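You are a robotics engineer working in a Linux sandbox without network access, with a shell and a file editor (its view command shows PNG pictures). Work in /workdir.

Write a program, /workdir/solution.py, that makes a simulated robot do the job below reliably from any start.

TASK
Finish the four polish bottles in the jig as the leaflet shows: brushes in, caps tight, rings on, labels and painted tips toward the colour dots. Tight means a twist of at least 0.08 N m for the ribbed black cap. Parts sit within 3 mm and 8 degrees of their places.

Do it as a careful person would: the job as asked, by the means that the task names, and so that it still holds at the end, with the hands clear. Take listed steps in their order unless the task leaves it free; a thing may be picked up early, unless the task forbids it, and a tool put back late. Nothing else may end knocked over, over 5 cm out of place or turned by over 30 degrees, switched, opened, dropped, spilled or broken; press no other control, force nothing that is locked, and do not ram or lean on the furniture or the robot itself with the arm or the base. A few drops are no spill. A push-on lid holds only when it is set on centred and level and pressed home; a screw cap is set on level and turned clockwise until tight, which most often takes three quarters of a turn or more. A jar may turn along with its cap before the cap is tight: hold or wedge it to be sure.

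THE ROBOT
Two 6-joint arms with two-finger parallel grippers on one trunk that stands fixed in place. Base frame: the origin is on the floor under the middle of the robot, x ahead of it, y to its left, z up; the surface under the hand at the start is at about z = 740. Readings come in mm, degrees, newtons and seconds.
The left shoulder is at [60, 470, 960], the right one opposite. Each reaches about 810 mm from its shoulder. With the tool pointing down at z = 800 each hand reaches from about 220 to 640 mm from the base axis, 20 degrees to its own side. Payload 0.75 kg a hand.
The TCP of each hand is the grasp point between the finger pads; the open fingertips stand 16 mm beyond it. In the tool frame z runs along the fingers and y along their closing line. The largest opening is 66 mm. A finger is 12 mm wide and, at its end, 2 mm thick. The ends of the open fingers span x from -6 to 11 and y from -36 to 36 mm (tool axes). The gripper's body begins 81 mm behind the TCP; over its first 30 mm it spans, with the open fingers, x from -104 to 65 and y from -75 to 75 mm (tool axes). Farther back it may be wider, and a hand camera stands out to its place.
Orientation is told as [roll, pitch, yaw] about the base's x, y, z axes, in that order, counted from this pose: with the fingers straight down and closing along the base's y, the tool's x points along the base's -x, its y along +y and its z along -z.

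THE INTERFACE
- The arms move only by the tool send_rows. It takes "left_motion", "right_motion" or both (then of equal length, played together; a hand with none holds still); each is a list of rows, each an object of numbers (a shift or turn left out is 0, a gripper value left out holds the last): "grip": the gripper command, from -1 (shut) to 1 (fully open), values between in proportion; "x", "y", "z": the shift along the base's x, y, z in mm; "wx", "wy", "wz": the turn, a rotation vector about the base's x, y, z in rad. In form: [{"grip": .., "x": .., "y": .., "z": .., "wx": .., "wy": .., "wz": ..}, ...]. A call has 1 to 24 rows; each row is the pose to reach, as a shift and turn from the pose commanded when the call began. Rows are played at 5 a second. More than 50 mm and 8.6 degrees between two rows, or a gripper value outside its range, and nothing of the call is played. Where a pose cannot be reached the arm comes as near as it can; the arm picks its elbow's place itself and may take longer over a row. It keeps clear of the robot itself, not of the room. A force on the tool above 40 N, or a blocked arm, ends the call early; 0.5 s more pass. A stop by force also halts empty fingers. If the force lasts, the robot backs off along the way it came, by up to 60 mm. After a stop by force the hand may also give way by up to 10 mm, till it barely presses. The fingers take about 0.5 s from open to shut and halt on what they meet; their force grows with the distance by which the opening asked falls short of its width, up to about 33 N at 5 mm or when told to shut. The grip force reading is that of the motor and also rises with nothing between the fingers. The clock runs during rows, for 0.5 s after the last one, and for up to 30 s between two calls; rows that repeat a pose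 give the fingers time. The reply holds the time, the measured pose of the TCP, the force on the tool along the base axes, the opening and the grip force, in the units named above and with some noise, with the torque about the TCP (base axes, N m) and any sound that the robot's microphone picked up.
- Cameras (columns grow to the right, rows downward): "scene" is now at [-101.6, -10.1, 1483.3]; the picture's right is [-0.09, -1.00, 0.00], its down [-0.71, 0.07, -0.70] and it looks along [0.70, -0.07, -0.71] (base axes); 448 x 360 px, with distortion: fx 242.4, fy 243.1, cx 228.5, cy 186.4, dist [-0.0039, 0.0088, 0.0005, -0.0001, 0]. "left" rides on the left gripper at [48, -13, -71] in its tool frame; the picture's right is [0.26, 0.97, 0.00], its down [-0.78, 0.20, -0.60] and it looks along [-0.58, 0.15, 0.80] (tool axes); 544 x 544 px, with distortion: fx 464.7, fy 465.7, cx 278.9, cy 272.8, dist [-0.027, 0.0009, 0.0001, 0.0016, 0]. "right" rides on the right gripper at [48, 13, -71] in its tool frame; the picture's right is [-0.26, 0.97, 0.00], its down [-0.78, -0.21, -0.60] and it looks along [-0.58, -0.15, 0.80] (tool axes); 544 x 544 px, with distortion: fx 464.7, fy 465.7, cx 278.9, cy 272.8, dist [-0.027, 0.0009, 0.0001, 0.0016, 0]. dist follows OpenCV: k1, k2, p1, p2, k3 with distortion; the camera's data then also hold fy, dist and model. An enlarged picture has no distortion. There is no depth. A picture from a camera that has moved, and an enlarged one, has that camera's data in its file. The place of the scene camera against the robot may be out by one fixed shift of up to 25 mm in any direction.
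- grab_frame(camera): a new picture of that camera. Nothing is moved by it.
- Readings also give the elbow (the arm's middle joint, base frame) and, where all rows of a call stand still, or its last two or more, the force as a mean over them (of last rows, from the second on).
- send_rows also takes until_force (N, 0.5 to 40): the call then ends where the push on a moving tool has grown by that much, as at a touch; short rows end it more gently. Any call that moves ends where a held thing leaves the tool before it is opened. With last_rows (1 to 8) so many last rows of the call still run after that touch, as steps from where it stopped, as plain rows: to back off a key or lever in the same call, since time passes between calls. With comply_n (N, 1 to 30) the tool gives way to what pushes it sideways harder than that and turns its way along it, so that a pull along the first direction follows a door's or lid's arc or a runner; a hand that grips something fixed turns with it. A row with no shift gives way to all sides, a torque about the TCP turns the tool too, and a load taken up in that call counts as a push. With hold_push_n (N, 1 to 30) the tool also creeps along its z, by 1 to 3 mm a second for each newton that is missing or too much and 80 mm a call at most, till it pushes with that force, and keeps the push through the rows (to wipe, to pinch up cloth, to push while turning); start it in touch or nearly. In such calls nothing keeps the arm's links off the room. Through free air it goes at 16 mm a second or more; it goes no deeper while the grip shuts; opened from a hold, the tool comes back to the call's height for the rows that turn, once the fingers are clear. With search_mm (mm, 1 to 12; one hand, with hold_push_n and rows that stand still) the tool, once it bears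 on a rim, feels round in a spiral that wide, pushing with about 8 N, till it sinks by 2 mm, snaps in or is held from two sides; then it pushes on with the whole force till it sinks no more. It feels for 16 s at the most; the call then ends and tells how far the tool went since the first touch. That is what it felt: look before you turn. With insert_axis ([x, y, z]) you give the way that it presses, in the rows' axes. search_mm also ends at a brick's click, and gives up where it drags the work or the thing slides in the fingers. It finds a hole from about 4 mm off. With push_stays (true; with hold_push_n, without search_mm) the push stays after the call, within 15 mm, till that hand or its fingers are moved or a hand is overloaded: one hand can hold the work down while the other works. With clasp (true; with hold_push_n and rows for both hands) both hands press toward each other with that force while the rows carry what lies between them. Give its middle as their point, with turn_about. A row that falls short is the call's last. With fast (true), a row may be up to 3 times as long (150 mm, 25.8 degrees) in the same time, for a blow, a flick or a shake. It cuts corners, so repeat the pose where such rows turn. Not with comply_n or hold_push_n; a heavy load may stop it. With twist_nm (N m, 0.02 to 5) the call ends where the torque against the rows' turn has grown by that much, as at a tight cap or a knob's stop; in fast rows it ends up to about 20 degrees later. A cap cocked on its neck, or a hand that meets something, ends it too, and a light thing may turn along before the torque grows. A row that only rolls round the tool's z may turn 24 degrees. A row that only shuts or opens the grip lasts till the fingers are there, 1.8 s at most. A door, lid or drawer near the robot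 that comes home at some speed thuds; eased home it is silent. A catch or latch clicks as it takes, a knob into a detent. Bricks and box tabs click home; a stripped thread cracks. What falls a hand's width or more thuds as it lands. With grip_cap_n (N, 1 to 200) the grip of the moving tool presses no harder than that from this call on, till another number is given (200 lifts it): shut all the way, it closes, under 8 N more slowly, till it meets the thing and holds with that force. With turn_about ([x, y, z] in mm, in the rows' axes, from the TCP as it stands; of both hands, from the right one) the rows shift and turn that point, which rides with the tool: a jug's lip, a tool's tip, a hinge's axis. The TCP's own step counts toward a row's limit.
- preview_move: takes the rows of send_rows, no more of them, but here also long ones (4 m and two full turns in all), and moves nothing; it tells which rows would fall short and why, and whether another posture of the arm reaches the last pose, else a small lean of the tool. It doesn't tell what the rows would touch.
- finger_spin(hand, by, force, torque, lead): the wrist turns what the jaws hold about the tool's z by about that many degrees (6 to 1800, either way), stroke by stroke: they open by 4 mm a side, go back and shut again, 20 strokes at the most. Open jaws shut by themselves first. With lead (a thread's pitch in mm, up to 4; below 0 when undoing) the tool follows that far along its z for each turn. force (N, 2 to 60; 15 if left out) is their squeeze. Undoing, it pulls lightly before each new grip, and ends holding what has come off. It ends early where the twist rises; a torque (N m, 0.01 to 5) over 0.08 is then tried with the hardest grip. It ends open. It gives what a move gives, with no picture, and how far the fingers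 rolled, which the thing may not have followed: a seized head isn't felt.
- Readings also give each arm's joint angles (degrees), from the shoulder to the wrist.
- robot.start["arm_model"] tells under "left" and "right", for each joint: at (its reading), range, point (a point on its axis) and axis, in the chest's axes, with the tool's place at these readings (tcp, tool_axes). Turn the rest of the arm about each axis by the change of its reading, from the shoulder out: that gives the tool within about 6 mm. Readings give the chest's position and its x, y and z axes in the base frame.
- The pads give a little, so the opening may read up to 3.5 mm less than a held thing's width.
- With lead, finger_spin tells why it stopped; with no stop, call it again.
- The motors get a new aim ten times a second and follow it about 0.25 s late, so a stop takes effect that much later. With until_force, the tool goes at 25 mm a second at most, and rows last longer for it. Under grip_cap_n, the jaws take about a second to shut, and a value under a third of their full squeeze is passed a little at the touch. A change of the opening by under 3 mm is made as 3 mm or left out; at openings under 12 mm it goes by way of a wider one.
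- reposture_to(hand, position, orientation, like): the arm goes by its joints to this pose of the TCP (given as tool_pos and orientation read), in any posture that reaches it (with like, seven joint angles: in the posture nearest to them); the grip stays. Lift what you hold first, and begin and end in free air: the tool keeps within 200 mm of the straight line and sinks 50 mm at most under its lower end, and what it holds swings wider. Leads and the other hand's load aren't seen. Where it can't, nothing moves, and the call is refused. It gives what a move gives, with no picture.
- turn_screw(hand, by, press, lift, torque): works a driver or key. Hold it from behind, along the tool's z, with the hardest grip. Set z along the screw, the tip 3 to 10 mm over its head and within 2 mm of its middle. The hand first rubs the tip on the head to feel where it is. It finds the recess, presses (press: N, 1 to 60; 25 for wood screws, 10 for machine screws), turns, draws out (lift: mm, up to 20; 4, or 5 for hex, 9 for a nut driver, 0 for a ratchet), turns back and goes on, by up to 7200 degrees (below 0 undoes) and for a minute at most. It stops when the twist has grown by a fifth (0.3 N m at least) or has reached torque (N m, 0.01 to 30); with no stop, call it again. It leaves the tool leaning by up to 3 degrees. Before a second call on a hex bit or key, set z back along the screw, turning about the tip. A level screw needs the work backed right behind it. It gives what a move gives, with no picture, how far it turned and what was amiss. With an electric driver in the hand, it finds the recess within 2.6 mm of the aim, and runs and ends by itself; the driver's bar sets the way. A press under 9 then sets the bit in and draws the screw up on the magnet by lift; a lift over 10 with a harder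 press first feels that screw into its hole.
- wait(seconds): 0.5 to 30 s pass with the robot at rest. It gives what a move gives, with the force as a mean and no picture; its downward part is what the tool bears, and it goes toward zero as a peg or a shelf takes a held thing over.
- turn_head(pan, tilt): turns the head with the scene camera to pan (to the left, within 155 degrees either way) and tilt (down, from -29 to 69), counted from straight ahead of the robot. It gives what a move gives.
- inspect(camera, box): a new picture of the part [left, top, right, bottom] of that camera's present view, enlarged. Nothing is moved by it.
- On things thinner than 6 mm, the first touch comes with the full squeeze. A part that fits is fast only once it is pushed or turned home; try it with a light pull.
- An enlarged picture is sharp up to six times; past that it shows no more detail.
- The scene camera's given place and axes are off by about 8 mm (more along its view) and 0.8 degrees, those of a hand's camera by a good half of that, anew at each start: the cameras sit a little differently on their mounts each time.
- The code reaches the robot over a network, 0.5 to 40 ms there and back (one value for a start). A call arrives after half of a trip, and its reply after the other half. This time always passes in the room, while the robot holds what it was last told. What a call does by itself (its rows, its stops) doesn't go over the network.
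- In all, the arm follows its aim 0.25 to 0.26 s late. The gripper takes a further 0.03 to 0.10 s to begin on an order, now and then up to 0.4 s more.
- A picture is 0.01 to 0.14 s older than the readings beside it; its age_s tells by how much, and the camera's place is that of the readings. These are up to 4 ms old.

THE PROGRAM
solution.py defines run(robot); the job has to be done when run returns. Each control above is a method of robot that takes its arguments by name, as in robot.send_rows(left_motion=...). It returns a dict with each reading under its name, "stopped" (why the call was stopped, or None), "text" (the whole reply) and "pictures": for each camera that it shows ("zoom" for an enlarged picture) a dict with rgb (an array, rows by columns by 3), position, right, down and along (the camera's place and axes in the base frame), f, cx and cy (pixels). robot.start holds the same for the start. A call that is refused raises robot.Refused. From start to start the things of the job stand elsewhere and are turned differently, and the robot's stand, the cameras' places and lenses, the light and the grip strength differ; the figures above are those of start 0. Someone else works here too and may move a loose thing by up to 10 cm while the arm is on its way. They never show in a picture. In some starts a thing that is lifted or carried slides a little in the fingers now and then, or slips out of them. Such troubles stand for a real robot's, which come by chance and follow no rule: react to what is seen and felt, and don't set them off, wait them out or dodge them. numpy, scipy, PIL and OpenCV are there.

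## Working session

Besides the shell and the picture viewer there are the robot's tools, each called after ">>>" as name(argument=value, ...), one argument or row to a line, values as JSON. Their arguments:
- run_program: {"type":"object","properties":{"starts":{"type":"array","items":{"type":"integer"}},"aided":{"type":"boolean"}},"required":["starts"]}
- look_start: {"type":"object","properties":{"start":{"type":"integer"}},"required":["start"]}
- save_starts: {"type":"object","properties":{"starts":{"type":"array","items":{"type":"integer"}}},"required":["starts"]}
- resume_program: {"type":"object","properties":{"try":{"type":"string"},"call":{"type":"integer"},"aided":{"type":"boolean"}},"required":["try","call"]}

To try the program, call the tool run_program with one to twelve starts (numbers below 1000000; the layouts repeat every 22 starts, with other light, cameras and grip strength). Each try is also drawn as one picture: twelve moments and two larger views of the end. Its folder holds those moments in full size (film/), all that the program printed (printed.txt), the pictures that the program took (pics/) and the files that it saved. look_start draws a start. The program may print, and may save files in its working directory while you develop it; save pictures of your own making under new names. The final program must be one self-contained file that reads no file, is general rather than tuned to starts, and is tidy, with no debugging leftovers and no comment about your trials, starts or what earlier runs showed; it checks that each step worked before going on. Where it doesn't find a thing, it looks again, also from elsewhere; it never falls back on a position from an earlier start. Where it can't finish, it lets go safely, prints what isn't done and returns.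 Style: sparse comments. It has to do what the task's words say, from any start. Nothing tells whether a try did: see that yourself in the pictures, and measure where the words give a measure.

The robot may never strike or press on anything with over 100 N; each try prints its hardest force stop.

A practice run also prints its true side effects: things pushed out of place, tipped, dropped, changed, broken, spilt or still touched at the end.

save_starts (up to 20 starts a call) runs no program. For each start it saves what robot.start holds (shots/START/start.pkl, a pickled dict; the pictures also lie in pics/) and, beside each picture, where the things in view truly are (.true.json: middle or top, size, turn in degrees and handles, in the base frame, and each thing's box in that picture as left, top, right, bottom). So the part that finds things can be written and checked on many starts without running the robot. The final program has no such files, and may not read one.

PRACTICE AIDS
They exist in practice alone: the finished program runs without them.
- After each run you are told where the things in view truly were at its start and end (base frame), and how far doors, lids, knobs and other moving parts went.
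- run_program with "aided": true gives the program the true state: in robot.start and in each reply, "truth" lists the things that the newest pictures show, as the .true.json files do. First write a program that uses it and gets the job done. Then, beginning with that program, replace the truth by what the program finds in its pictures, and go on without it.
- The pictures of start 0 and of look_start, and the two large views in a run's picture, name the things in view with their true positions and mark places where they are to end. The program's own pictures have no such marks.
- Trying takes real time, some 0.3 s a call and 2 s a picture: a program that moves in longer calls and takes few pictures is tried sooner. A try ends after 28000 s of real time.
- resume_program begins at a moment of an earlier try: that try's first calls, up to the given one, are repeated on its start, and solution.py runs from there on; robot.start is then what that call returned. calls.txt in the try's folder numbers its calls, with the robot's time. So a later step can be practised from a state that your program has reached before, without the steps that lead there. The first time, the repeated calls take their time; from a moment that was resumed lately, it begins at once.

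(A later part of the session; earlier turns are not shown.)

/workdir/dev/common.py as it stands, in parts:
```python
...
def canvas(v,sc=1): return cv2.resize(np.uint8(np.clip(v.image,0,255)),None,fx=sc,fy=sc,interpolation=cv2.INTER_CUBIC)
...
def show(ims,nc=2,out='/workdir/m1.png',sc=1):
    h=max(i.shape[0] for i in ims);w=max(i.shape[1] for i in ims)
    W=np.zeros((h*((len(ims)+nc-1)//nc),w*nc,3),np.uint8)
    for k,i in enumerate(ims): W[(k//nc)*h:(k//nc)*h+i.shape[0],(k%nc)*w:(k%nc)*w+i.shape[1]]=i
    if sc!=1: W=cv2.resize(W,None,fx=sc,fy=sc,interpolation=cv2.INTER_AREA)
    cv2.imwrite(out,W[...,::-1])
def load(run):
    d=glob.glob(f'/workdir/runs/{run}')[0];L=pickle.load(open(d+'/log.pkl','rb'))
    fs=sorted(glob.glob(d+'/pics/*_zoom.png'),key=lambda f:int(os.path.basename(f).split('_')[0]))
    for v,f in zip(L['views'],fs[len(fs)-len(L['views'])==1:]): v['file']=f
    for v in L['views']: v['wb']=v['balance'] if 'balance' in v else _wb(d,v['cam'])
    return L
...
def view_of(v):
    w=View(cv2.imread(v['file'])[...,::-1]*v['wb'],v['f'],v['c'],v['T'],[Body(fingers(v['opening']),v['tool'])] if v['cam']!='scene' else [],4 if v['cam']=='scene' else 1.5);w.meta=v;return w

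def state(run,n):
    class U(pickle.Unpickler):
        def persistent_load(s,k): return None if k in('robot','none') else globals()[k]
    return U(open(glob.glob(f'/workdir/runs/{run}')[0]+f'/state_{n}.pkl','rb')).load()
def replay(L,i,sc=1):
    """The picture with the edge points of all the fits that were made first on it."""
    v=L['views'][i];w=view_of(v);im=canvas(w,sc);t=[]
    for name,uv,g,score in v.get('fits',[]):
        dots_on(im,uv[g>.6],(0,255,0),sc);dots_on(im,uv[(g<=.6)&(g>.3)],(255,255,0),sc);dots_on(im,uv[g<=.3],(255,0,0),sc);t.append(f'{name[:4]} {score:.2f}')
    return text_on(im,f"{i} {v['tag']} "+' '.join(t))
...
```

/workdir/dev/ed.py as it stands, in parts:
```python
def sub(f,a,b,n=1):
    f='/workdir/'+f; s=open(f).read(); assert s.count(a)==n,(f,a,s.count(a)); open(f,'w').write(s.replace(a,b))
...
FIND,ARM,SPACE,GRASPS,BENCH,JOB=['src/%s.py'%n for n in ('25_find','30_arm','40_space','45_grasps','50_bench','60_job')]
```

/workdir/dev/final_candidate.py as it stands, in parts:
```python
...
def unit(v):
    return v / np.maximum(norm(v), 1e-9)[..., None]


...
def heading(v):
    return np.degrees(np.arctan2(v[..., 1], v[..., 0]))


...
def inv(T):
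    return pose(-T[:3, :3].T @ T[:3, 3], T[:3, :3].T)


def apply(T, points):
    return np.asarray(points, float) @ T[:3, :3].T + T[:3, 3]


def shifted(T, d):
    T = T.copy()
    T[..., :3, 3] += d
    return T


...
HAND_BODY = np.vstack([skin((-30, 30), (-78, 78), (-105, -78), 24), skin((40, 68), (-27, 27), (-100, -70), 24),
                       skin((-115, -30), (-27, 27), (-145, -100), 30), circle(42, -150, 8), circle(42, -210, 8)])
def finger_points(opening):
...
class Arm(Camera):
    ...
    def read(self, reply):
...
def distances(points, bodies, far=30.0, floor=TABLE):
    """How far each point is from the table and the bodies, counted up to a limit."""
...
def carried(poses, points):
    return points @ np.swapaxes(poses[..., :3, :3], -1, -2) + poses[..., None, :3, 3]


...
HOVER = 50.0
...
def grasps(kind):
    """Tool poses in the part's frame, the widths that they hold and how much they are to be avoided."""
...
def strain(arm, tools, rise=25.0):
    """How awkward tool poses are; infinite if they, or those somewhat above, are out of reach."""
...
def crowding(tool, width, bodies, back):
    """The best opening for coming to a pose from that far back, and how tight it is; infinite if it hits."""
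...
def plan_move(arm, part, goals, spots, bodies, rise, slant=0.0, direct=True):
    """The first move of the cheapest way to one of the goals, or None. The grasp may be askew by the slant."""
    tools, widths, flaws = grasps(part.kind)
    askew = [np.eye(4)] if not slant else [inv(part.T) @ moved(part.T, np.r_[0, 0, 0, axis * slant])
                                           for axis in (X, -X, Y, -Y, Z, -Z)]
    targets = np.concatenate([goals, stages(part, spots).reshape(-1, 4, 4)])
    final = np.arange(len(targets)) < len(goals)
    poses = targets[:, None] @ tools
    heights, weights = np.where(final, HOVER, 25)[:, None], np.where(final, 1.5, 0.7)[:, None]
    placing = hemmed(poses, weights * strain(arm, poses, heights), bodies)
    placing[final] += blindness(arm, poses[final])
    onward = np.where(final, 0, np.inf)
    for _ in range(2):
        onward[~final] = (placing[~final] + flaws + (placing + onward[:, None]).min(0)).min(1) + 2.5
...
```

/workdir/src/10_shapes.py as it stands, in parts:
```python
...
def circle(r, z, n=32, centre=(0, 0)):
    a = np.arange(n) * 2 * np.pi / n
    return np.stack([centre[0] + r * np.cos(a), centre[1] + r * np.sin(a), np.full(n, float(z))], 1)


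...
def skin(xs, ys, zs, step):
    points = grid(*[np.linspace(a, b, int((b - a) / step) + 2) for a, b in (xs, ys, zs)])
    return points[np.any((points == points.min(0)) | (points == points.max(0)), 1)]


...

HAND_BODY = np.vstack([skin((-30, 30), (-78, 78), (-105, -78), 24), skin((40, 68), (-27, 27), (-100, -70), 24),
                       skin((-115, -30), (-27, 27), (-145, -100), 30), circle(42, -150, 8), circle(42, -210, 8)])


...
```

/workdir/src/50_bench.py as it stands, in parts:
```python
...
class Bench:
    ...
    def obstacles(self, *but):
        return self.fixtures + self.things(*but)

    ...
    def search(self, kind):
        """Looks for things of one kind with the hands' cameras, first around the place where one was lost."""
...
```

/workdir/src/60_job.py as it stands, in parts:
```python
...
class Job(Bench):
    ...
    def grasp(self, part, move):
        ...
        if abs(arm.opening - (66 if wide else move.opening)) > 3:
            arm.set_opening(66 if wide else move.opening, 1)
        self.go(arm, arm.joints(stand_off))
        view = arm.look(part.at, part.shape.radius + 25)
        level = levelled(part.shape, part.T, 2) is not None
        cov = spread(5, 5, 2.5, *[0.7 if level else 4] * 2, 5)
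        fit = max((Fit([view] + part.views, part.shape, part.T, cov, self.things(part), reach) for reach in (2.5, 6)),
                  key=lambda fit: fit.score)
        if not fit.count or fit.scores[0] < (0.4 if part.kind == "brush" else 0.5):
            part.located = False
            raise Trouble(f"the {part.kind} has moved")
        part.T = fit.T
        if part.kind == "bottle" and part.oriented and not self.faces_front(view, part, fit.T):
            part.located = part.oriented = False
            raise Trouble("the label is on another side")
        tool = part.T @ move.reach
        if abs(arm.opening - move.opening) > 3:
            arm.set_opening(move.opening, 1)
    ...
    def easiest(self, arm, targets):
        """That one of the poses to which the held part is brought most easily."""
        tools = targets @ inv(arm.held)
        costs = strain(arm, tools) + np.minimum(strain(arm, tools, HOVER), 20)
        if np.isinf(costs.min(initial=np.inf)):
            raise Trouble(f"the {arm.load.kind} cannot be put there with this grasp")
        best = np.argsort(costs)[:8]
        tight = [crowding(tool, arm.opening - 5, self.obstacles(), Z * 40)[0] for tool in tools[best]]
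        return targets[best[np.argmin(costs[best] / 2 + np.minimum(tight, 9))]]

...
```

```bash
cd /workdir && cat > /tmp/t1.py <<'E'
exec(open('/workdir/dev/common.py').read())
B=state('046_start1019',1011)
arm=B.arms[1]
print(arm.load.kind, arm.opening, arm.held)
goals=B.goals('cap',3)
tools=goals@inv(arm.held)
costs=strain(arm,tools)+np.minimum(strain(arm,tools,HOVER),20)
obs=B.obstacles()
for g,t,c in zip(goals,tools,costs):
    if np.isfinite(c):
        d=distances(carried(t,HAND_BODY),obs,60,-1e9); df=distances(carried(t,finger_points(20)),obs,60,-1e9)
        print('yaw %.0f az %.0f cost %.2f crowd %.2f'%(heading(g[:3,0]),heading(t[:3,2]),c,crowding(t,arm.opening-5,obs,Z*40)[0]),'body %.1f'%d.min(),HAND_BODY[d.argmin()],'fing %.1f'%df.min())
t=B.easiest(arm,goals)@inv(arm.held)
print(t)
for p in B.parts:
    if p.kind=='cap' and p.slot is not None: print(p.slot,apply(inv(t),p.at+Z*18), apply(inv(shifted(t,Z*11)),p.at+Z*18))
E
python3 /tmp/t1.py; cat src/50_bench.py
```

```text
cap 18.8 [[ 0.7   0.    0.71  1.45]
 [ 0.   -1.    0.    0.12]
 [ 0.71 -0.   -0.7  12.15]
 [ 0.    0.    0.    1.  ]]
yaw 116 az 116 cost 3.21 crowd 0.95 body 6.3 [ -86.67    0.   -100.  ] fing 5.4
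yaw 131 az 131 cost 4.00 crowd 0.96 body 6.2 [ -86.67  -27.   -100.  ] fing 5.4
yaw 11 az 11 cost 3.84 crowd inf body -30.9 [-115.  -27. -100.] fing 5.2
yaw 26 az 26 cost 3.41 crowd inf body -30.9 [-115.  -27. -100.] fing 5.4
yaw 41 az 41 cost 3.92 crowd inf body -30.9 [-115.  -27. -100.] fing 5.4
yaw 86 az 86 cost 5.25 crowd 0.00 body 20.7 [-30. -78. -78.] fing 5.4
yaw 101 az 101 cost 3.35 crowd 0.94 body 6.4 [ -86.67   27.   -100.  ] fing 5.2
[[ -0.31   0.9   -0.31 291.46]
 [  0.63   0.44   0.64 101.64]
 [  0.71   0.    -0.7  818.52]
 [  0.     0.     0.     1.  ]]
1 [-92.77  -0.16 -97.21] [-100.59   -0.18  -89.47]
2 [-42.11  -0.01 -46.05] [-49.93  -0.03 -38.31]
0 [-143.43   -0.31 -148.37] [-151.25   -0.33 -140.63]


# -------------------------------------------------------- looking and moving

class Part(Body):
    """A thing to be placed. It is oriented once its label or its open end is known."""

    def __init__(self, shape, T):
        super().__init__(shape, T)
        self.kind, self.colour = shape.name, shape.tone
        self.located, self.oriented = False, self.kind in ("ring", "brush")
        self.slot, self.done, self.tries, self.grasped, self.views = None, False, 0, 0, []

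    @property
    def racked(self):
        return self.kind == "brush" and self.slot is None and self.T[2, 2] > 0.9


AREA = Shape("area", [Solid(lathe((120, 0), (120, 10)))])


def shape_of(kind, slot):
    return {"bottle": bottle(COLOURS[slot]), "ring": ring(COLOURS[slot]), "cap": CAP, "brush": BRUSH}[kind]


class Bench:
    """The robot, what it knows of the things on the table, and how it gets about."""

    def __init__(self, robot):
        self.robot = robot
        self.head = Head(robot)
        self.arms = self.left, self.right = Arm(robot, "left"), Arm(robot, "right")
        self.calibration = Calibration([self.head, *self.arms])
        self.jig, self.boards, self.parts, self.fixtures = None, [], [], [STAND]
        self.limits = np.array([(200, -450), (790, 540)], float)
        self.random, self.lost, self.trouble = np.random.default_rng(0), None, None
        self.disproved, self.doubted = [], []

    def supports(self):
        return self.boards + [self.jig] * (self.jig is not None)

    def things(self, *but):
        held = [arm.load for arm in self.arms]
        return [body for body in self.supports() + self.parts if body not in (*but, *held)]

    def obstacles(self, *but):
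        return self.fixtures + self.things(*but)

    def nearer(self, at):
        return min(self.arms, key=lambda arm: norm(at - arm.shoulder))

    # ---- moving

    def riders(self, arm):
        """Points of the hand and its load."""
        load = [apply(arm.held, arm.load.shape.surface)] if arm.load else []
        return np.vstack([hand_points(arm.opening), *load])

    def travel(self, arm, q, hold):
        if not np.isfinite(q).all():
            raise Trouble("out of reach")
        groups = [self.obstacles()] + [[CLUTTER]] * (arm.load is None)
        if not arm.follow(arm.sweep(*route(arm, q, self.riders(arm), groups)), hold=hold):
            raise Trouble(f"the {arm.name} arm was stopped: {arm.stopped}")

    def go(self, arm, q, hold=2):
        self.park(self.right if arm is self.left else self.left, 330)
        self.travel(arm, q, hold)

    def park(self, arm, unless_beyond=np.inf):
        T = pose((300, 450 * arm.side, 930), aim(-10 * arm.side))
        if arm.tool()[1, 3] * arm.side < unless_beyond and norm(arm.miss(T)) > 30:
            self.travel(arm, arm.joints(T), 0)

    def overlook(self, at, span):
        """A picture by the scene camera with the arms out of the way."""
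        for arm in self.arms:
            self.park(arm)
        return self.head.look(np.array(at, float), span)

    def watch(self, arm, body, earlier=(), wanted=None, slant=42, distances=(170, 220, 280)):
        """Looks at a thing from a new side, if possible from one of the wanted directions."""
        q, poses, eyes = (np.concatenate(column) for column in
                          zip(*[viewpoints(arm, body.at, distance) for distance in distances]))
        toward = unit(eyes - body.at)
        cost = np.abs(angle(toward, Z) - slant) / 25 + norm(eyes - body.at) / 200 + norm(q - arm.q) / 250
        cost += 0.3 * self.random.random(len(cost))
        for view in earlier:
            cost += 2 * ramp(angle(toward, view.eye - body.at), 55, 10)
        if wanted is not None:
            cost += 3 * ramp((toward @ wanted.T).max(1), 0.6, 0.2)
        order = np.argsort(cost)[:600]
        order = order[room(poses[order], hand_points(66), self.obstacles() + [CLUTTER], 15) > 12][:60]
        if not len(order):
            raise Trouble(f"no view of the {body.shape.name}")
        points = apply(body.T, body.shape.surface[::7])
        best = min(order, key=lambda i: cost[i] + 4 * hidden(eyes[i], points, self.things(body)).mean())
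        if arm.opening < 60:
            arm.set_opening(66, 1)
        self.go(arm, q[best])
        return arm.look(body.at, body.shape.radius + 35)

    def scan(self, at):
        return self.watch(self.nearer(at), Body(AREA, pose(at)), distances=(300,))

    # ---- landmarks

    def find_jig(self, near=None):
        """Looks for the jig with the scene camera and, failing that, with the hands' cameras."""
        places = [near] * (near is not None) + [(520, 40), (350, 0), (520, 200), (520, -150)]
        last = self.jig.T if self.jig else None
        filled = [part.slot for part in self.parts if part.kind == "bottle" and part.slot is not None]
        for count, at in enumerate(places + [(260, 0), (260, -150), (260, 150), (420, 0)] * bool(self.jig)):
            at = np.r_[at, JIG_TOP]
            view = self.overlook(at, 190) if count < len(places) else self.scan(at)
            for T in [spot_jig(view)] + [last, spot_jig(view, filled=filled)] * bool(filled):
                if T is not None:
                    self.jig = self.jig or Body(JIG, T)
                    self.put_jig(T)
                    self.calibration.mark(self.jig)
                    if self.sight_jig(self.head.look(self.jig.at, 165) if count < len(places) else view, learn=True):
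                        return
            if last is not None:
                self.put_jig(last)
        raise Trouble("the jig is not in sight")

    def put_jig(self, T):
        self.jig.T = flat(*T[:2, 3], JIG_TOP, heading(T[:3, 0]))
        for part in self.parts:
            if part.slot is not None:
                part.T = self.jig.T @ part.seat

    def sight_jig(self, view, hiding=(), learn=False):
        """The fit of the jig in a picture, or None. It goes into the calibration or else into the jig's pose."""
        cov = view.camera.doubt(view.q, self.jig.at) + spread(6, 6, 1.5, 0.1, 0.1, 2)
        others = self.things(self.jig) + list(hiding)
        fit = max((Fit([view], JIG, self.jig.T, cov, others, reach, start) for start, reach in
                   ((spot_jig(view, self.jig.T, cov), 2.5), (None, 6), (None, 14))), key=lambda fit: fit.score)
        if fit.score < (0.6 if fit.count >= 40 else 0.75) or fit.count < 20:
            return None
        if learn:
            self.calibration.add(view, fit, self.jig)
        self.put_jig(self.jig.T if learn else fit.T)
        return fit

    def sight_fingers(self, arm):
        """Finds how the camera sits on the hand from where the fingers show."""
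        def worth(fit):
            points, normals, _ = outline(view, fit.shape, fit.T)
            return fit.score - sample(view.tone("black"), (view.project(points) + 5 * normals)[None]).mean()

        arm.set_opening(50)
        view = arm.look()
        shape, tool = view.screens.pop().shape, arm.tool()
        fits = [Fit([view], shape, tool, spread(6, 6, 6, 0.5, 0.5, 0.5), (), 3.5, tool @ pose(d))
                for d in grid(*[range(-12, 13, 6)] * 3)]
        fit = max((fit for fit in fits if fit.score > 0.85), key=worth, default=None)
        if fit and fit.score > 0.92:
            self.calibration.add(view, fit)
            arm.sighted = True
        arm.set_opening(66, 1)

    def calibrate(self, arm, count):
        """Looks at the jig, each time from where the arm's pose is least certain."""
        if arm.opening < 60:
            arm.set_opening(66, 1)
        for _ in range(2 * count + 1):
            options = []
            for along, distance in ((-50, 170), (50, 170), (0, 240)):
                at = apply(self.jig.T, (along, 0, 0))
                q, poses, eyes = viewpoints(arm, at, distance)
                across = np.abs(poses[:, :3, 1] @ self.jig.T[:3, 0])
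                keep = np.flatnonzero((across < 0.75) & (eyes[:, 2] > at[2] + 0.55 * distance))
                keep = self.random.permutation(keep)[:60]
                keep = keep[room(poses[keep], hand_points(66), self.obstacles() + [CLUTTER]) > 28]
                options += [(np.linalg.slogdet(arm.doubt(q[i], at))[1] - norm(q[i] - arm.q) / 150, q[i]) for i in keep]
            if not options:
                break
            self.go(arm, max(options, key=lambda option: option[0])[1])
            if not arm.sighted:
                self.sight_fingers(arm)
            count -= bool(self.sight_jig(arm.look(), learn=True))
            if count <= 0 and arm.sighted:
                break
        if count > 0:
            raise Trouble(f"the {arm.name} hand gets no good view of the jig")

    def find_board(self, shape, side):
        last = next((board for board in self.boards if board.shape is shape), None)
        if last:
            fit = Fit([self.overlook(last.at, 160)], shape, last.T, spread(4, 4, 2, 0.3, 0.3, 1), [self.jig], 3)
            if fit.score > 0.45 and norm(gap(fit.T, last.T)) < 8:
                return last
        for at, span in (((580, 290 * side), 200), ((520, 250 * side), 260), ((640, 330 * side), 260)):
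            fit = spot_board(self.overlook((*at, TABLE), span), shape, [self.jig], last)
            if fit:
                view = self.head.look(fit.T[:3, 3], 160)
                fit = Fit([view], shape, fit.T, spread(8, 8, 4, 0.5, 0.5, 2), [self.jig], 5)
                board = Body(shape, flat(*fit.T[:2, 3], TABLE + 8, heading(fit.T[:3, 0])))
                self.calibration.mark(board)
                self.calibration.add(view, fit, board)
                return board
        if not last:
            raise Trouble("a board is not in sight")
        return last

    def find_boards(self):
        """Finds the two boards and, from them, the leaflet behind, the other job to the right and the wall."""
        self.boards = [self.find_board(BOTTLE_BOARD, 1), self.find_board(BRUSH_BOARD, -1)]
        rack = self.boards[1]
        self.parts = [part for part in self.parts if not part.racked]
        self.parts += [Part(BRUSH, pose(at)) for at in racked_brushes(self.head.look(rack.at, 160), rack.T)]
        if len(self.fixtures) == 1:
            (back, left), right = self.boards[0].at[:2] + (164, 30), rack.at[1] - 205
            leaflet = np.vstack([grid((x, 950), (-700, left), [z]) for x, z in ((back, TABLE), (back + 130, 1000))])
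            self.fixtures += [Body(Shape("fixture", [Solid(leaflet)]), np.eye(4)),
                              fixture((200, 800), (-700, right - 15), (700, 830)),
                              fixture((-200, 950), (left + 285, 900), (700, 1400))]
            self.limits = np.array([(120, right), (back + 40, left + 260)])

    def sight_boards(self, view):
        """Corrects the boards, and the loose things around them, by the edges in a close picture."""
        for board in self.boards:
            fit = max((Fit([view], board.shape, board.T, spread(5, 5, 1, 0.2, 0.2, 1), self.things(board), reach)
                       for reach in (4, 10)), key=lambda fit: fit.score)
            if fit.score > 0.6 and fit.count >= 14:
                change = flat(*fit.T[:2, 3], board.at[2], heading(fit.T[:3, 0])) @ inv(board.T)
                near = [part for part in self.parts if part.slot is None and norm(part.at - board.at) < 200]
                for body in near + [board]:
                    body.T = change @ body.T

    # ---- parts

    def seek(self, view, shape, most):
        """Adds things of that shape where the picture has patches of its tone that nothing known accounts for."""
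        tried, found = [], []
        thick = int(10 * view.scale(view.on_level(view.size / 2, TABLE))) if shape is CAP else 1
        tone, least, largest, span = ("black", 12, 130, 0) if shape is BRUSH else (shape.tone, 110, 5000, 24)
        for _ in range(most):
            known = [apply(body.T, solid.points) for body in self.parts for solid in body.shape.solids
                     if tone in (solid.tone, "black")]
            known += [apply(self.jig.T, mark.points) for mark in JIG.marks[1:]]
            uv, area = view.blobs(tone, 12, known, thick)
            places = view.on_level(uv, TABLE + 18)
            size = area / view.scale(places) ** 2
            inside = np.all((places[:, :2] > self.limits[0]) & (places[:, :2] < self.limits[1]), 1)
            for place in places[inside & (size > least) & (size < largest)]:
                if all(norm(place - other) > 4 for other, _ in tried):
                    tried.append((place, detect([view], shape, place, span, self.things(), self.supports())))
            fits = [fit for _, fit in tried if fit and fit.score > 0.5 and fit.count > 25
                    and all(norm(fit.T[:3, 3] - part.at) > 15 for part in self.parts + self.disproved
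                            if (part.kind, part.colour) == (shape.name, shape.tone))]
            if not fits:
                break
            found.append(Part(shape, max(fits, key=lambda fit: fit.score).T))
            self.parts.append(found[-1])
        return found

    def missing(self, kind=None):
        """Shapes of the things not yet found, with their numbers."""
        wanted = [(shape_of(kind, slot), 1) for kind in ("bottle", "ring") for slot in range(4)]
        wanted += [(CAP, 4), (BRUSH, 4)]
        counts = [(shape, count - sum((part.kind, part.colour) == (shape.name, shape.tone) for part in self.parts))
                  for shape, count in wanted]
        return [(shape, count) for shape, count in counts if count > 0 and kind in (None, shape.name)]

    def survey(self, kind=None):
        """Looks over the table till all the things, or those of one kind, are found."""
        self.find_boards()
        left, right = (board.at[:2] for board in self.boards)
        tiles = [left, right - (40, 20), (560, 30), (340, -230), (340, 270), (320, 20), (660, -260), (600, 430)]
        for at in [self.lost] * (self.lost is not None) + tiles:
            wanted = self.missing(kind)
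            view = wanted and self.overlook((*at, TABLE + 15), 165)
            for shape, count in wanted:
                self.seek(view, shape, count)
        for board, kinds in zip(self.boards, (("bottle", "ring"), ("cap",))):
            wanted = [(shape, count) for shape, count in self.missing(kind) if shape.name in kinds]
            view = wanted and self.scan(board.at)
            for shape, count in wanted:
                self.seek(view, shape, count)

    def search(self, kind):
        """Looks for things of one kind with the hands' cameras, first around the place where one was lost."""
        places = grid((230, 370, 510, 650), range(-350, 491, 140), [TABLE + 10])
        if self.lost is not None:
            places = np.vstack([np.r_[self.lost, TABLE + 10], places[np.argsort(norm(places[:, :2] - self.lost))]])
        wanted = self.missing(kind)
        for at in places:
            view = self.scan(at)
            if any([self.seek(view, shape, count) for shape, count in wanted]):
                return

    def reconsider(self, kind):
        """Looks once more, also at the places where a close look has found nothing."""
        self.disproved = []
        self.survey(kind)

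    def locate(self, part):
        """Measures a loose part from two or more sides, till its label or its open end is known."""
        arm, shape, views = self.nearer(part.at), part.shape, []
        others, signs, fit = self.things(part), np.zeros(4), None
        for _ in range(4):
            wanted = None
            if not part.oriented and fit:
                wanted = (np.array([-quarter(part.T, k)[:3, 1] for k in range(4) if signs[k] > -0.5])
                          if part.kind == "bottle" else np.outer((-1, 1), part.T[:3, 2]))
                if len(views) >= 2 and wanted[:, 2].max() < -0.5:
                    break
            views.insert(0, self.watch(arm, part, views, wanted))
            self.sight_boards(views[0])
            span = 8 if fit else 16
            fit = (detect_racked(views, part.at, span, self.boards[1]) if part.racked
                   else detect(views, shape, part.at, span, others, self.supports(), [part.T]))
            if not fit or fit.score < 0.4:
                fit = None
                if len(views) >= 2:
                    break
                continue
            if part.racked:
                step = fit.T[:3, 3] - part.at
                for body in [self.boards[1]] + [other for other in self.parts if other.racked]:
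                    body.T = shifted(body.T, step * (1, 1, 0))
            part.T, part.oriented = fit.T, part.kind in ("ring", "brush")
            signs = self.orient(part, views, fit.poses)
            if len(views) >= 2 and part.oriented and fit.score > 0.6:
                break
        if not fit or fit.score < 0.5:
            self.parts.remove(part)
            self.disproved.append(part)
            self.lost = part.at[:2]
            raise Trouble(f"the {part.kind} is not where it was seen")
        part.located, part.views = True, views

    def orient(self, part, views, poses):
        """Turns the part's frame to where the pictures show the label or the open end."""
        others = self.things(part)
        if part.kind == "cap":
            signs = sum(bore_signs(view, T, others) for view, T in zip(views, poses))
            part.oriented = abs(signs[0] - signs[1]) > 0.6
            part.T = turned_over(part.T) if signs[1] > signs[0] + 0.1 else part.T
        elif part.kind == "bottle":
            signs = sum(label_signs(view, T, part.colour, others) for view, T in zip(views, poses))
            best, second = np.sort(signs)[:-3:-1]
            part.oriented = best - second > 0.6 and best > -0.3
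            if part.oriented:
                part.T = quarter(part.T, signs.argmax())
        else:
            return None
        return signs
```

```bash
cd /workdir && cat > /tmp/t2.py <<'E'
exec(open('/workdir/dev/common.py').read())
L=load('046_start1019')
ims=[]
for i in (122,127,142):
    v=view_of(L['views'][i]); ims.append(canvas(v,3)[450:1200,500:1250]); 
for i in (122,127,142):
    ims.append(replay(L,i,3)[450:1200,500:1250])
show(ims,3,sc=0.6)
B=state('046_start1019',1070)
print([ (p.kind,p.slot,p.at,len(p.views)) for p in B.parts if p.kind=='cap'])
E
python3 /tmp/t2.py; grep -h "has moved" runs/04[0-6]_*/log.txt | wc -l;  grep "has moved" runs/04[0-6]_*/log.txt | cut -c1-150 | grep -v 046_start1019
```

```text
[('cap', 1, array([350.6 , -19.14, 803.  ]), 0), ('cap', 2, array([319.21,  45.65, 803.  ]), 0), ('cap', None, array([ 341.7 , -290.69,  758.96]), 2), ('cap', 0, array([382.  , -83.94, 803.  ]), 0)]
24
runs/040_start10/log.txt:[944 1477s v97] TROUBLE advance ['cap', 3] the cap has moved
runs/040_start10/log.txt:[955 1500s v102] TROUBLE advance ['cap', 3] the cap has moved
runs/040_start8/log.txt:[472 789s v90] TROUBLE advance ['cap', 0] the cap has moved
runs/041_start100/log.txt:[289 521s v56] TROUBLE advance ['bottle', 2] the bottle has moved
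runs/041_start100/log.txt:[1035 1580s v116] TROUBLE advance ['cap', 3] the cap has moved
runs/041_start105/log.txt:[1191 1872s v113] TROUBLE advance ['ring', 1] the ring has moved
runs/042_start112/log.txt:[618 996s v87] TROUBLE advance ['cap', 1] the cap has moved
runs/042_start115/log.txt:[453 794s v82] TROUBLE advance ['cap', 0] the cap has moved
runs/043_start117/log.txt:[932 1466s v119] TROUBLE advance ['cap', 3] the cap has moved
runs/043_start119/log.txt:[946 1420s v110] TROUBLE advance ['cap', 3] the jig has moved
runs/043_start119/log.txt:[951 1430s v113] TROUBLE advance ['cap', 3] the jig has moved
runs/043_start119/log.txt:[956 1439s v116] TROUBLE advance ['cap', 3] the jig has moved
runs/043_start120/log.txt:[465 836s v85] TROUBLE advance ['cap', 0] the cap has moved
runs/043_start136/log.txt:[802 1232s v98] TROUBLE advance ['cap', 2] the cap has moved
runs/046_start134/log.txt:[783 1242s v98] TROUBLE advance ['cap', 2] the cap has moved
runs/046_start137/log.txt:[626 1032s v88] TROUBLE advance ['cap', 1] the cap has moved
```

View /workdir/m1.png

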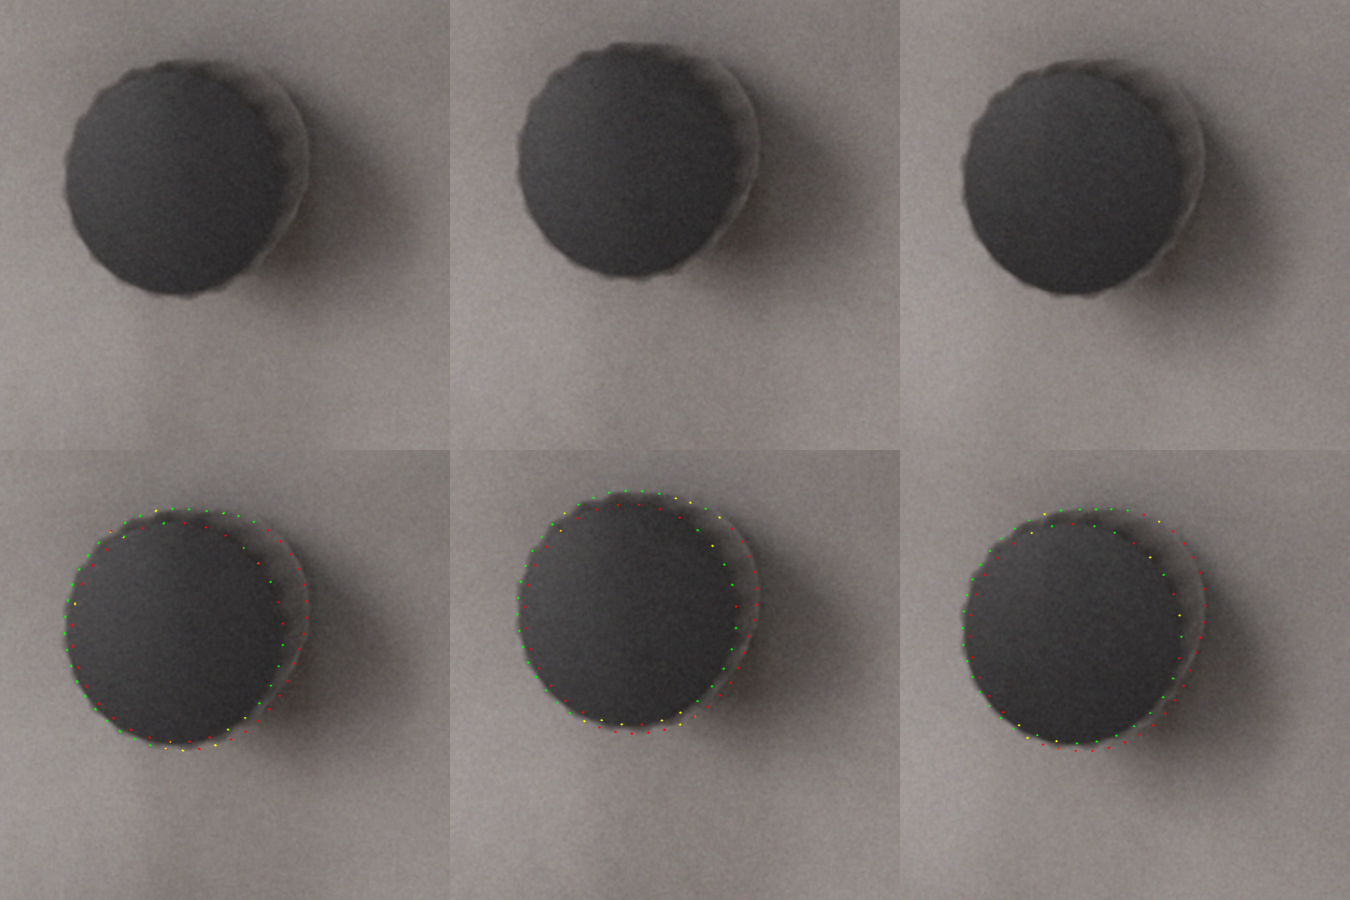

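```bash
cd /workdir && cat > /tmp/t3.py <<'E'
exec(open('/workdir/dev/common.py').read())
import re
ims=[]
for f in sorted(glob.glob('runs/04[0-6]_*/log.txt')):
    hits=[l for l in open(f) if re.search(r'the (cap|ring|bottle|brush) has moved',l)]
    if not hits: continue
    L=load(f.split('/')[1])
    for l in hits[:3]:
        i=int(re.search(r' v(\d+)\]',l).group(1))-1
        v=L['views'][i]
        print(f.split('/')[1],i,[(n,round(float(g.sum()/max(len(g),1)),2),len(g)) for n,uv,g,s in v.get('fits',[])])
        ims.append(replay(L,i))
show(ims,6,sc=0.45)
# distribution of accepted grasp scores
sc={}
for f in sorted(glob.glob('runs/04[3-6]_*/log.pkl')):
    L=pickle.load(open(f,'rb'))
    for v in L['views']:
        if v['tag']=='grasp' and v.get('fits'):
            sc.setdefault(v['fits'][0][0],[]).append(max(float(g.sum()/max(len(g),1)) for n,uv,g,s in v['fits']))
for k,s in sc.items(): print(k,len(s),np.round(np.sort(s)[:25],2))
E
python3 /tmp/t3.py
```

```text
040_start10 96 [('cap', 0.49, 79), ('cap', 0.48, 79)]
040_start10 101 [('cap', 0.49, 79), ('cap', 0.48, 79)]
040_start8 89 [('cap', 0.08, 89), ('cap', 0.09, 90)]
041_start100 55 [('bottle', 0.28, 132), ('bottle', 0.33, 132)]
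041_start100 115 [('cap', 0.23, 88), ('cap', 0.38, 88)]
041_start105 112 [('ring', 0.03, 105), ('ring', 0.03, 105)]
042_start112 86 [('cap', 0.21, 89), ('cap', 0.44, 89)]
042_start115 81 [('cap', 0.17, 89), ('cap', 0.15, 89)]
043_start117 118 [('cap', 0.16, 70), ('cap', 0.17, 70)]
043_start120 84 [('cap', 0.17, 85), ('cap', 0.21, 86)]
043_start136 97 [('cap', 0.11, 89), ('cap', 0.12, 89)]
046_start1019 122 [('cap', 0.46, 78), ('cap', 0.47, 78)]
046_start1019 127 [('cap', 0.46, 78), ('cap', 0.46, 78)]
046_start1019 132 [('cap', 0.46, 78), ('cap', 0.46, 79)]
046_start134 97 [('cap', 0.11, 91), ('cap', 0.1, 91)]
046_start137 87 [('cap', 0.01, 88), ('cap', 0.01, 88)]
cap 173 [0.01 0.11 0.12 0.17 0.21 0.46 0.46 0.47 0.47 0.49 0.49 0.49 0.49 0.51 0.51 0.51 0.53 0.53 0.54 0.57 0.59 0.6  0.62 0.63 0.68]
bottle 154 [0.64 0.65 0.67 0.67 0.72 0.74 0.74 0.75 0.77 0.77 0.77 0.78 0.78 0.79 0.79 0.8  0.8  0.8  0.8  0.81 0.81 0.81 0.81 0.81 0.81]
brush 104 [0.86 0.87 0.87 0.87 0.87 0.88 0.88 0.89 0.89 0.9  0.9  0.9  0.91 0.91 0.91 0.91 0.91 0.91 0.91 0.91 0.92 0.92 0.92 0.92 0.92]
ring 121 [0.64 0.74 0.75 0.75 0.76 0.76 0.77 0.77 0.77 0.78 0.78 0.78 0.78 0.78 0.79 0.79 0.79 0.79 0.79 0.79 0.79 0.79 0.8  0.8  0.8 ]
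```

View /workdir/m1.png

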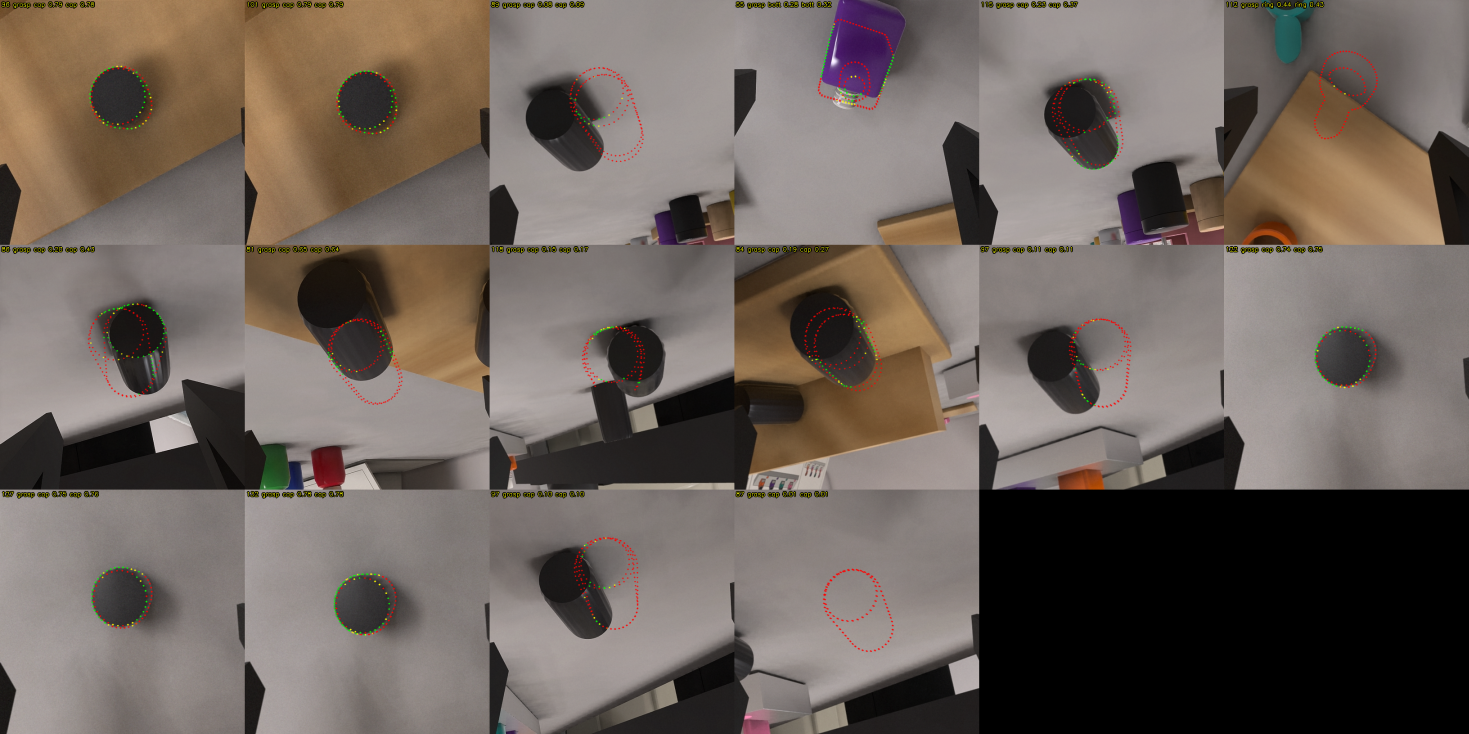

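```bash
cd /workdir && cat dev/ed.py && cat > /tmp/e.py <<'E'
exec(open('/workdir/dev/ed.py').read())
sub('/workdir/src/10_shapes.py','''HAND_BODY = np.vstack([skin((-30, 30), (-78, 78), (-105, -78), 24), skin((40, 68), (-27, 27), (-100, -70), 24),
                       skin((-115, -30), (-27, 27), (-145, -100), 30), circle(42, -150, 8), circle(42, -210, 8)])''',
'''HAND_BODY = np.vstack([skin((-30, 30), (-78, 78), (-105, -78), 24), skin((40, 68), (-27, 27), (-100, -70), 24),
                       skin((-115, -30), (-27, 27), (-145, -100), 30), skin((-108, -42), (-24, 24), (-90, -90), 13),
                       circle(42, -150, 8), circle(42, -210, 8)])''')
sub(GRASPS,'''    tools, widths, flaws = grasps(part.kind)
    askew''','''    tools, widths, flaws = grasps(part.kind)
    if max(part.tries, part.grasped) > 3:  # after failures, other directions get their turn
        flaws = flaws + 1 + np.sin(tools[:, :3, 2] @ np.random.default_rng(part.tries + part.grasped).normal(0, 3, 3))
    askew''')
sub(JOB,'''        if not fit.count or fit.scores[0] < (0.4 if part.kind == "brush" else 0.5):
''','''        end_on = part.kind == "cap" and abs(unit(view.eye - part.at) @ part.T[:3, 2]) > 0.96
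        if not fit.count or fit.scores[0] < (0.35 if end_on or part.kind == "brush" else 0.5):
''')
sub(JOB,'''        best = np.argsort(costs)[:8]
''','''        costs += 6 * (arm.load.tries > 0) * self.random.random(len(costs))
        best = np.argsort(costs)[:8]
''')
E
python3 /tmp/e.py && python3 - <<'E'
exec(open('/workdir/dev/common.py').read())
print(len(HAND_BODY), skin((-108, -42), (-24, 24), (-90, -90), 13).shape)
E
```

```text
def sub(f,a,b,n=1):
    f='/workdir/'+f; s=open(f).read(); assert s.count(a)==n,(f,a,s.count(a)); open(f,'w').write(s.replace(a,b))
def span(f,a,z,b):
    f='/workdir/'+f; s=open(f).read(); i=s.index(a); j=s.index(z,i+1) if z else len(s); open(f,'w').write(s[:i]+b+s[j:])
FIND,ARM,SPACE,GRASPS,BENCH,JOB=['src/%s.py'%n for n in ('25_find','30_arm','40_space','45_grasps','50_bench','60_job')]Traceback (most recent call last):
  File "/tmp/e.py", line 2, in <module>
    sub('/workdir/src/10_shapes.py','''HAND_BODY = np.vstack([skin((-30, 30), (-78, 78), (-105, -78), 24), skin((40, 68), (-27, 27), (-100, -70), 24),
    ~~~^^^^^^^^^^^^^^^^^^^^^^^^^^^^^^^^^^^^^^^^^^^^^^^^^^^^^^^^^^^^^^^^^^^^^^^^^^^^^^^^^^^^^^^^^^^^^^^^^^^^^^^^^^^^^^^^^^^^^^^^^^^^^^^^^^^^^^^^^^^^^^^
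                           skin((-115, -30), (-27, 27), (-145, -100), 30), circle(42, -150, 8), circle(42, -210, 8)])''',
                           ^^^^^^^^^^^^^^^^^^^^^^^^^^^^^^^^^^^^^^^^^^^^^^^^^^^^^^^^^^^^^^^^^^^^^^^^^^^^^^^^^^^^^^^^^^^^^^
    '''HAND_BODY = np.vstack([skin((-30, 30), (-78, 78), (-105, -78), 24), skin((40, 68), (-27, 27), (-100, -70), 24),
    ^^^^^^^^^^^^^^^^^^^^^^^^^^^^^^^^^^^^^^^^^^^^^^^^^^^^^^^^^^^^^^^^^^^^^^^^^^^^^^^^^^^^^^^^^^^^^^^^^^^^^^^^^^^^^^^^^^
                           skin((-115, -30), (-27, 27), (-145, -100), 30), skin((-108, -42), (-24, 24), (-90, -90), 13),
                           ^^^^^^^^^^^^^^^^^^^^^^^^^^^^^^^^^^^^^^^^^^^^^^^^^^^^^^^^^^^^^^^^^^^^^^^^^^^^^^^^^^^^^^^^^^^^^
                           circle(42, -150, 8), circle(42, -210, 8)])''')
                           ^^^^^^^^^^^^^^^^^^^^^^^^^^^^^^^^^^^^^^^^^^^^^^
  File "<string>", line 2, in sub
FileNotFoundError: [Errno 2] No such file or directory: '/workdir//workdir/src/10_shapes.py'
```

```bash
cd /workdir && sed -i "s#'/workdir/src/10_shapes.py'#'src/10_shapes.py'#; s#skin((-108, -42), (-24, 24), (-90, -90), 13),#circle(42, -150, 8), circle(42, -210, 8),#; s#^                       circle(42, -150, 8), circle(42, -210, 8)\])''')#                       grid(range(-108, -40, 13), range(-24, 25, 12), [-90])])''')#" /tmp/e.py && python3 /tmp/e.py && grep -n -A3 "^HAND_BODY" src/10_shapes.py && python3 /tmp/t1.py
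```

```text
174:HAND_BODY = np.vstack([skin((-30, 30), (-78, 78), (-105, -78), 24), skin((40, 68), (-27, 27), (-100, -70), 24),
175-                       skin((-115, -30), (-27, 27), (-145, -100), 30), circle(42, -150, 8), circle(42, -210, 8),
176-                       grid(range(-108, -40, 13), range(-24, 25, 12), [-90])])
177-
cap 18.8 [[ 0.7   0.    0.71  1.45]
 [ 0.   -1.    0.    0.12]
 [ 0.71 -0.   -0.7  12.15]
 [ 0.    0.    0.    1.  ]]
yaw 116 az 116 cost 3.21 crowd inf body -6.3 [-95.   0. -90.] fing 5.4
yaw 131 az 131 cost 4.00 crowd 1.43 body 3.4 [-95. -24. -90.] fing 5.4
yaw 11 az 11 cost 3.84 crowd inf body -32.9 [-108.  -24.  -90.] fing 5.2
yaw 26 az 26 cost 3.41 crowd inf body -32.9 [-108.  -24.  -90.] fing 5.4
yaw 41 az 41 cost 3.92 crowd inf body -30.9 [-115.  -27. -100.] fing 5.4
yaw 86 az 86 cost 5.25 crowd 0.00 body 20.7 [-30. -78. -78.] fing 5.4
yaw 101 az 101 cost 3.35 crowd 1.48 body 3.1 [-95.  24. -90.] fing 5.2
[[  0.05   1.     0.05 286.54]
 [  0.7   -0.07   0.71 100.76]
 [  0.71   0.    -0.7  818.52]
 [  0.     0.     0.     1.  ]]
1 [-79.42  71.88 -83.5 ] [-87.23  71.86 -75.76]
2 [-35.43  36.01 -39.19] [-43.25  35.99 -31.45]
0 [-123.4   107.75 -127.8 ] [-131.22  107.73 -120.06]
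```

```bash
cd /workdir && ./ln 046_start1017 1040 1125 | cut -c1-230; echo; ./ln 046_start132 575 610 | cut -c1-230;  echo; ./ln 046_start132 935 975 | cut -c1-230
```

```text
[1042 1622s v109] rock False
[1043 1623s v109] lower short 5.8 miss [-3.3 -4. -5.8 -0.4 0.6 0.1] F [5.0, 6.4, 9.9]
[1048 1628s v109] rock False
[1049 1629s v109] lower short 4.8 miss [-1.1 -2.3 -4.8 -0.4 0.2 -0.1] F [-0.5, -0.7, 9.8]
[1054 1634s v109] rock False
[1056 1636s v109] lower short 4.2 miss [-1.3 -2.1 -4.2 -0.1 0.1 -0.1] F [1.9, 1.9, 8.3]
[1069 1654s v115] find_boards (579.8,314.2,748.0) yaw -180 tilt 0.0 | (574.5,-243.5,748.0) yaw 1 tilt 0.0 racked 0
[1070 1654s v116] survey missing []
[1075 1666s v118] locate bla-cap (396.1,33.2,783.3) yaw 1 tilt 179.5 views 2 oriented True []
[1075 1666s v118] == g [] real 768
[1075 1666s v118] TROUBLE advance ['cap', 3] the cap does not show in its place
[1079 1674s v120] find_jig (352.0,-20.4,765.0) yaw 58 tilt 0.0 remote 12 [([354.0, -20.0, 752.0], 58.0, 0)]
[1079 1674s v120] TROUBLE advance ['cap', 3] no way to grasp the cap
[1081 1674s v122] find_jig (352.0,-20.4,765.0) yaw 58 tilt 0.0 remote 12 [([354.0, -20.0, 752.0], 58.0, 0)]
[1085 1686s v124] locate bla-cap (396.1,32.6,783.3) yaw 1 tilt 179.7 views 2 oriented True []
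[1085 1686s v124] TROUBLE advance ['cap', 3] no way to grasp the cap
[1089 1696s v126] find_jig (352.0,-20.4,765.0) yaw 58 tilt 0.0 remote 12 [([354.0, -20.0, 752.0], 58.0, 0)]
[1094 1709s v128] locate bla-cap (396.2,32.9,783.6) yaw -3 tilt 180.0 views 2 oriented True []
[1094 1709s v128] TROUBLE advance ['cap', 3] no way to grasp the cap
[1098 1720s v130] find_jig (352.0,-20.4,765.0) yaw 58 tilt 0.0 remote 12 [([354.0, -20.0, 752.0], 58.0, 0)]
[1102 1729s v132] locate bla-cap (396.4,32.6,783.5) yaw -5 tilt 179.5 views 2 oriented True []
[1102 1729s v132] TROUBLE advance ['cap', 3] no way to grasp the cap
[1106 1740s v134] find_jig (352.1,-20.4,765.0) yaw 58 tilt 0.0 remote 12 [([354.0, -20.0, 752.0], 58.0, 0)]
[1110 1748s v136] locate bla-cap (396.0,33.0,783.3) yaw 8 tilt 179.6 views 2 oriented True []
[1110 1748s v136] TROUBLE advance ['cap', 3] no way to grasp the cap
[1114 1759s v138] find_jig (352.1,-20.4,765.0) yaw 58 tilt 0.0 remote 12 [([354.0, -20.0, 752.0], 58.0, 0)]
[1118 1769s v140] locate bla-cap (396.0,32.7,783.0) yaw -5 tilt 179.4 views 2 oriented True []
[1118 1769s v140] TROUBLE advance ['cap', 3] no way to grasp the cap
[1123 1782s v142] find_jig (352.1,-20.4,765.0) yaw 58 tilt 0.0 remote 12 [([354.0, -20.0, 752.0], 58.0, 0)]

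[588 958s v87] stroke 0.29 q5 54
[589 959s v87] screw 0.29 calls 107 idle [0.13, 0.02, 0.08, 0.03, 0.07] median 0.09 last [0.15, 0.28, 0.42, 0.37, 0.32, 0.2, 0.27, 0.39, 0.05]
[593 966s v88] sight_cap height 31.9 lean 0 truth [([301.0, 130.0, 803.0], 155.0, 0)] jig [([327.0, 25.0, 752.0], -75.0, 0)]
[595 970s v89] TROUBLE advance ['cap', 1] no clear path
[599 975s v91] find_jig (329.2,25.4,765.0) yaw -75 tilt 0.0 remote 4 [([327.0, 25.0, 752.0], -75.0, 0)]
[605 987s v93] locate bla-cap (444.6,-243.1,757.2) yaw 65 tilt 89.7 views 2 oriented True []
[605 987s v93] plan bla-cap right final False cost 8.0 w 19.8 open 36 tilt 0/0 to (295.0,-215.0,749.9) yaw -18 tilt 90.0

[944 1433s v104] stroke 0.25 q5 37
[945 1434s v104] screw 0.25 calls 106 idle [0.11, 0.1, 0.11, 0.12, 0.13] median 0.08 last [0.11, 0.2, 0.19, 0.29, 0.34, 0.2, 0.28, 0.41, 0.08]
[949 1440s v105] sight_cap height 31.8 lean 0 truth [([358.0, -79.0, 803.0], 129.0, 0)] jig [([327.0, 25.0, 752.0], -75.0, 0)]
[952 1448s v106] TROUBLE advance ['cap', 1] no clear path
[956 1454s v108] find_jig (329.1,25.4,765.0) yaw -75 tilt 0.0 remote 4 [([327.0, 25.0, 752.0], -75.0, 0)]
[960 1462s v110] TROUBLE advance ['cap', 1] the cap is not where it was seen
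[965 1471s v112] find_jig (329.1,25.4,765.0) yaw -75 tilt 0.0 remote 4 [([327.0, 25.0, 752.0], -75.0, 0)]
[968 1471s v115] find_boards (579.1,310.8,748.0) yaw -0 tilt 0.0 | (576.7,-245.3,748.0) yaw 0 tilt 0.0 racked 0
[971 1471s v118] survey missing []
```

```bash
cd /workdir && grep -h "sight_seated" runs/046_*/log.txt | grep -i ring | cut -c1-220 | head -60
```

```text
(no output)
```

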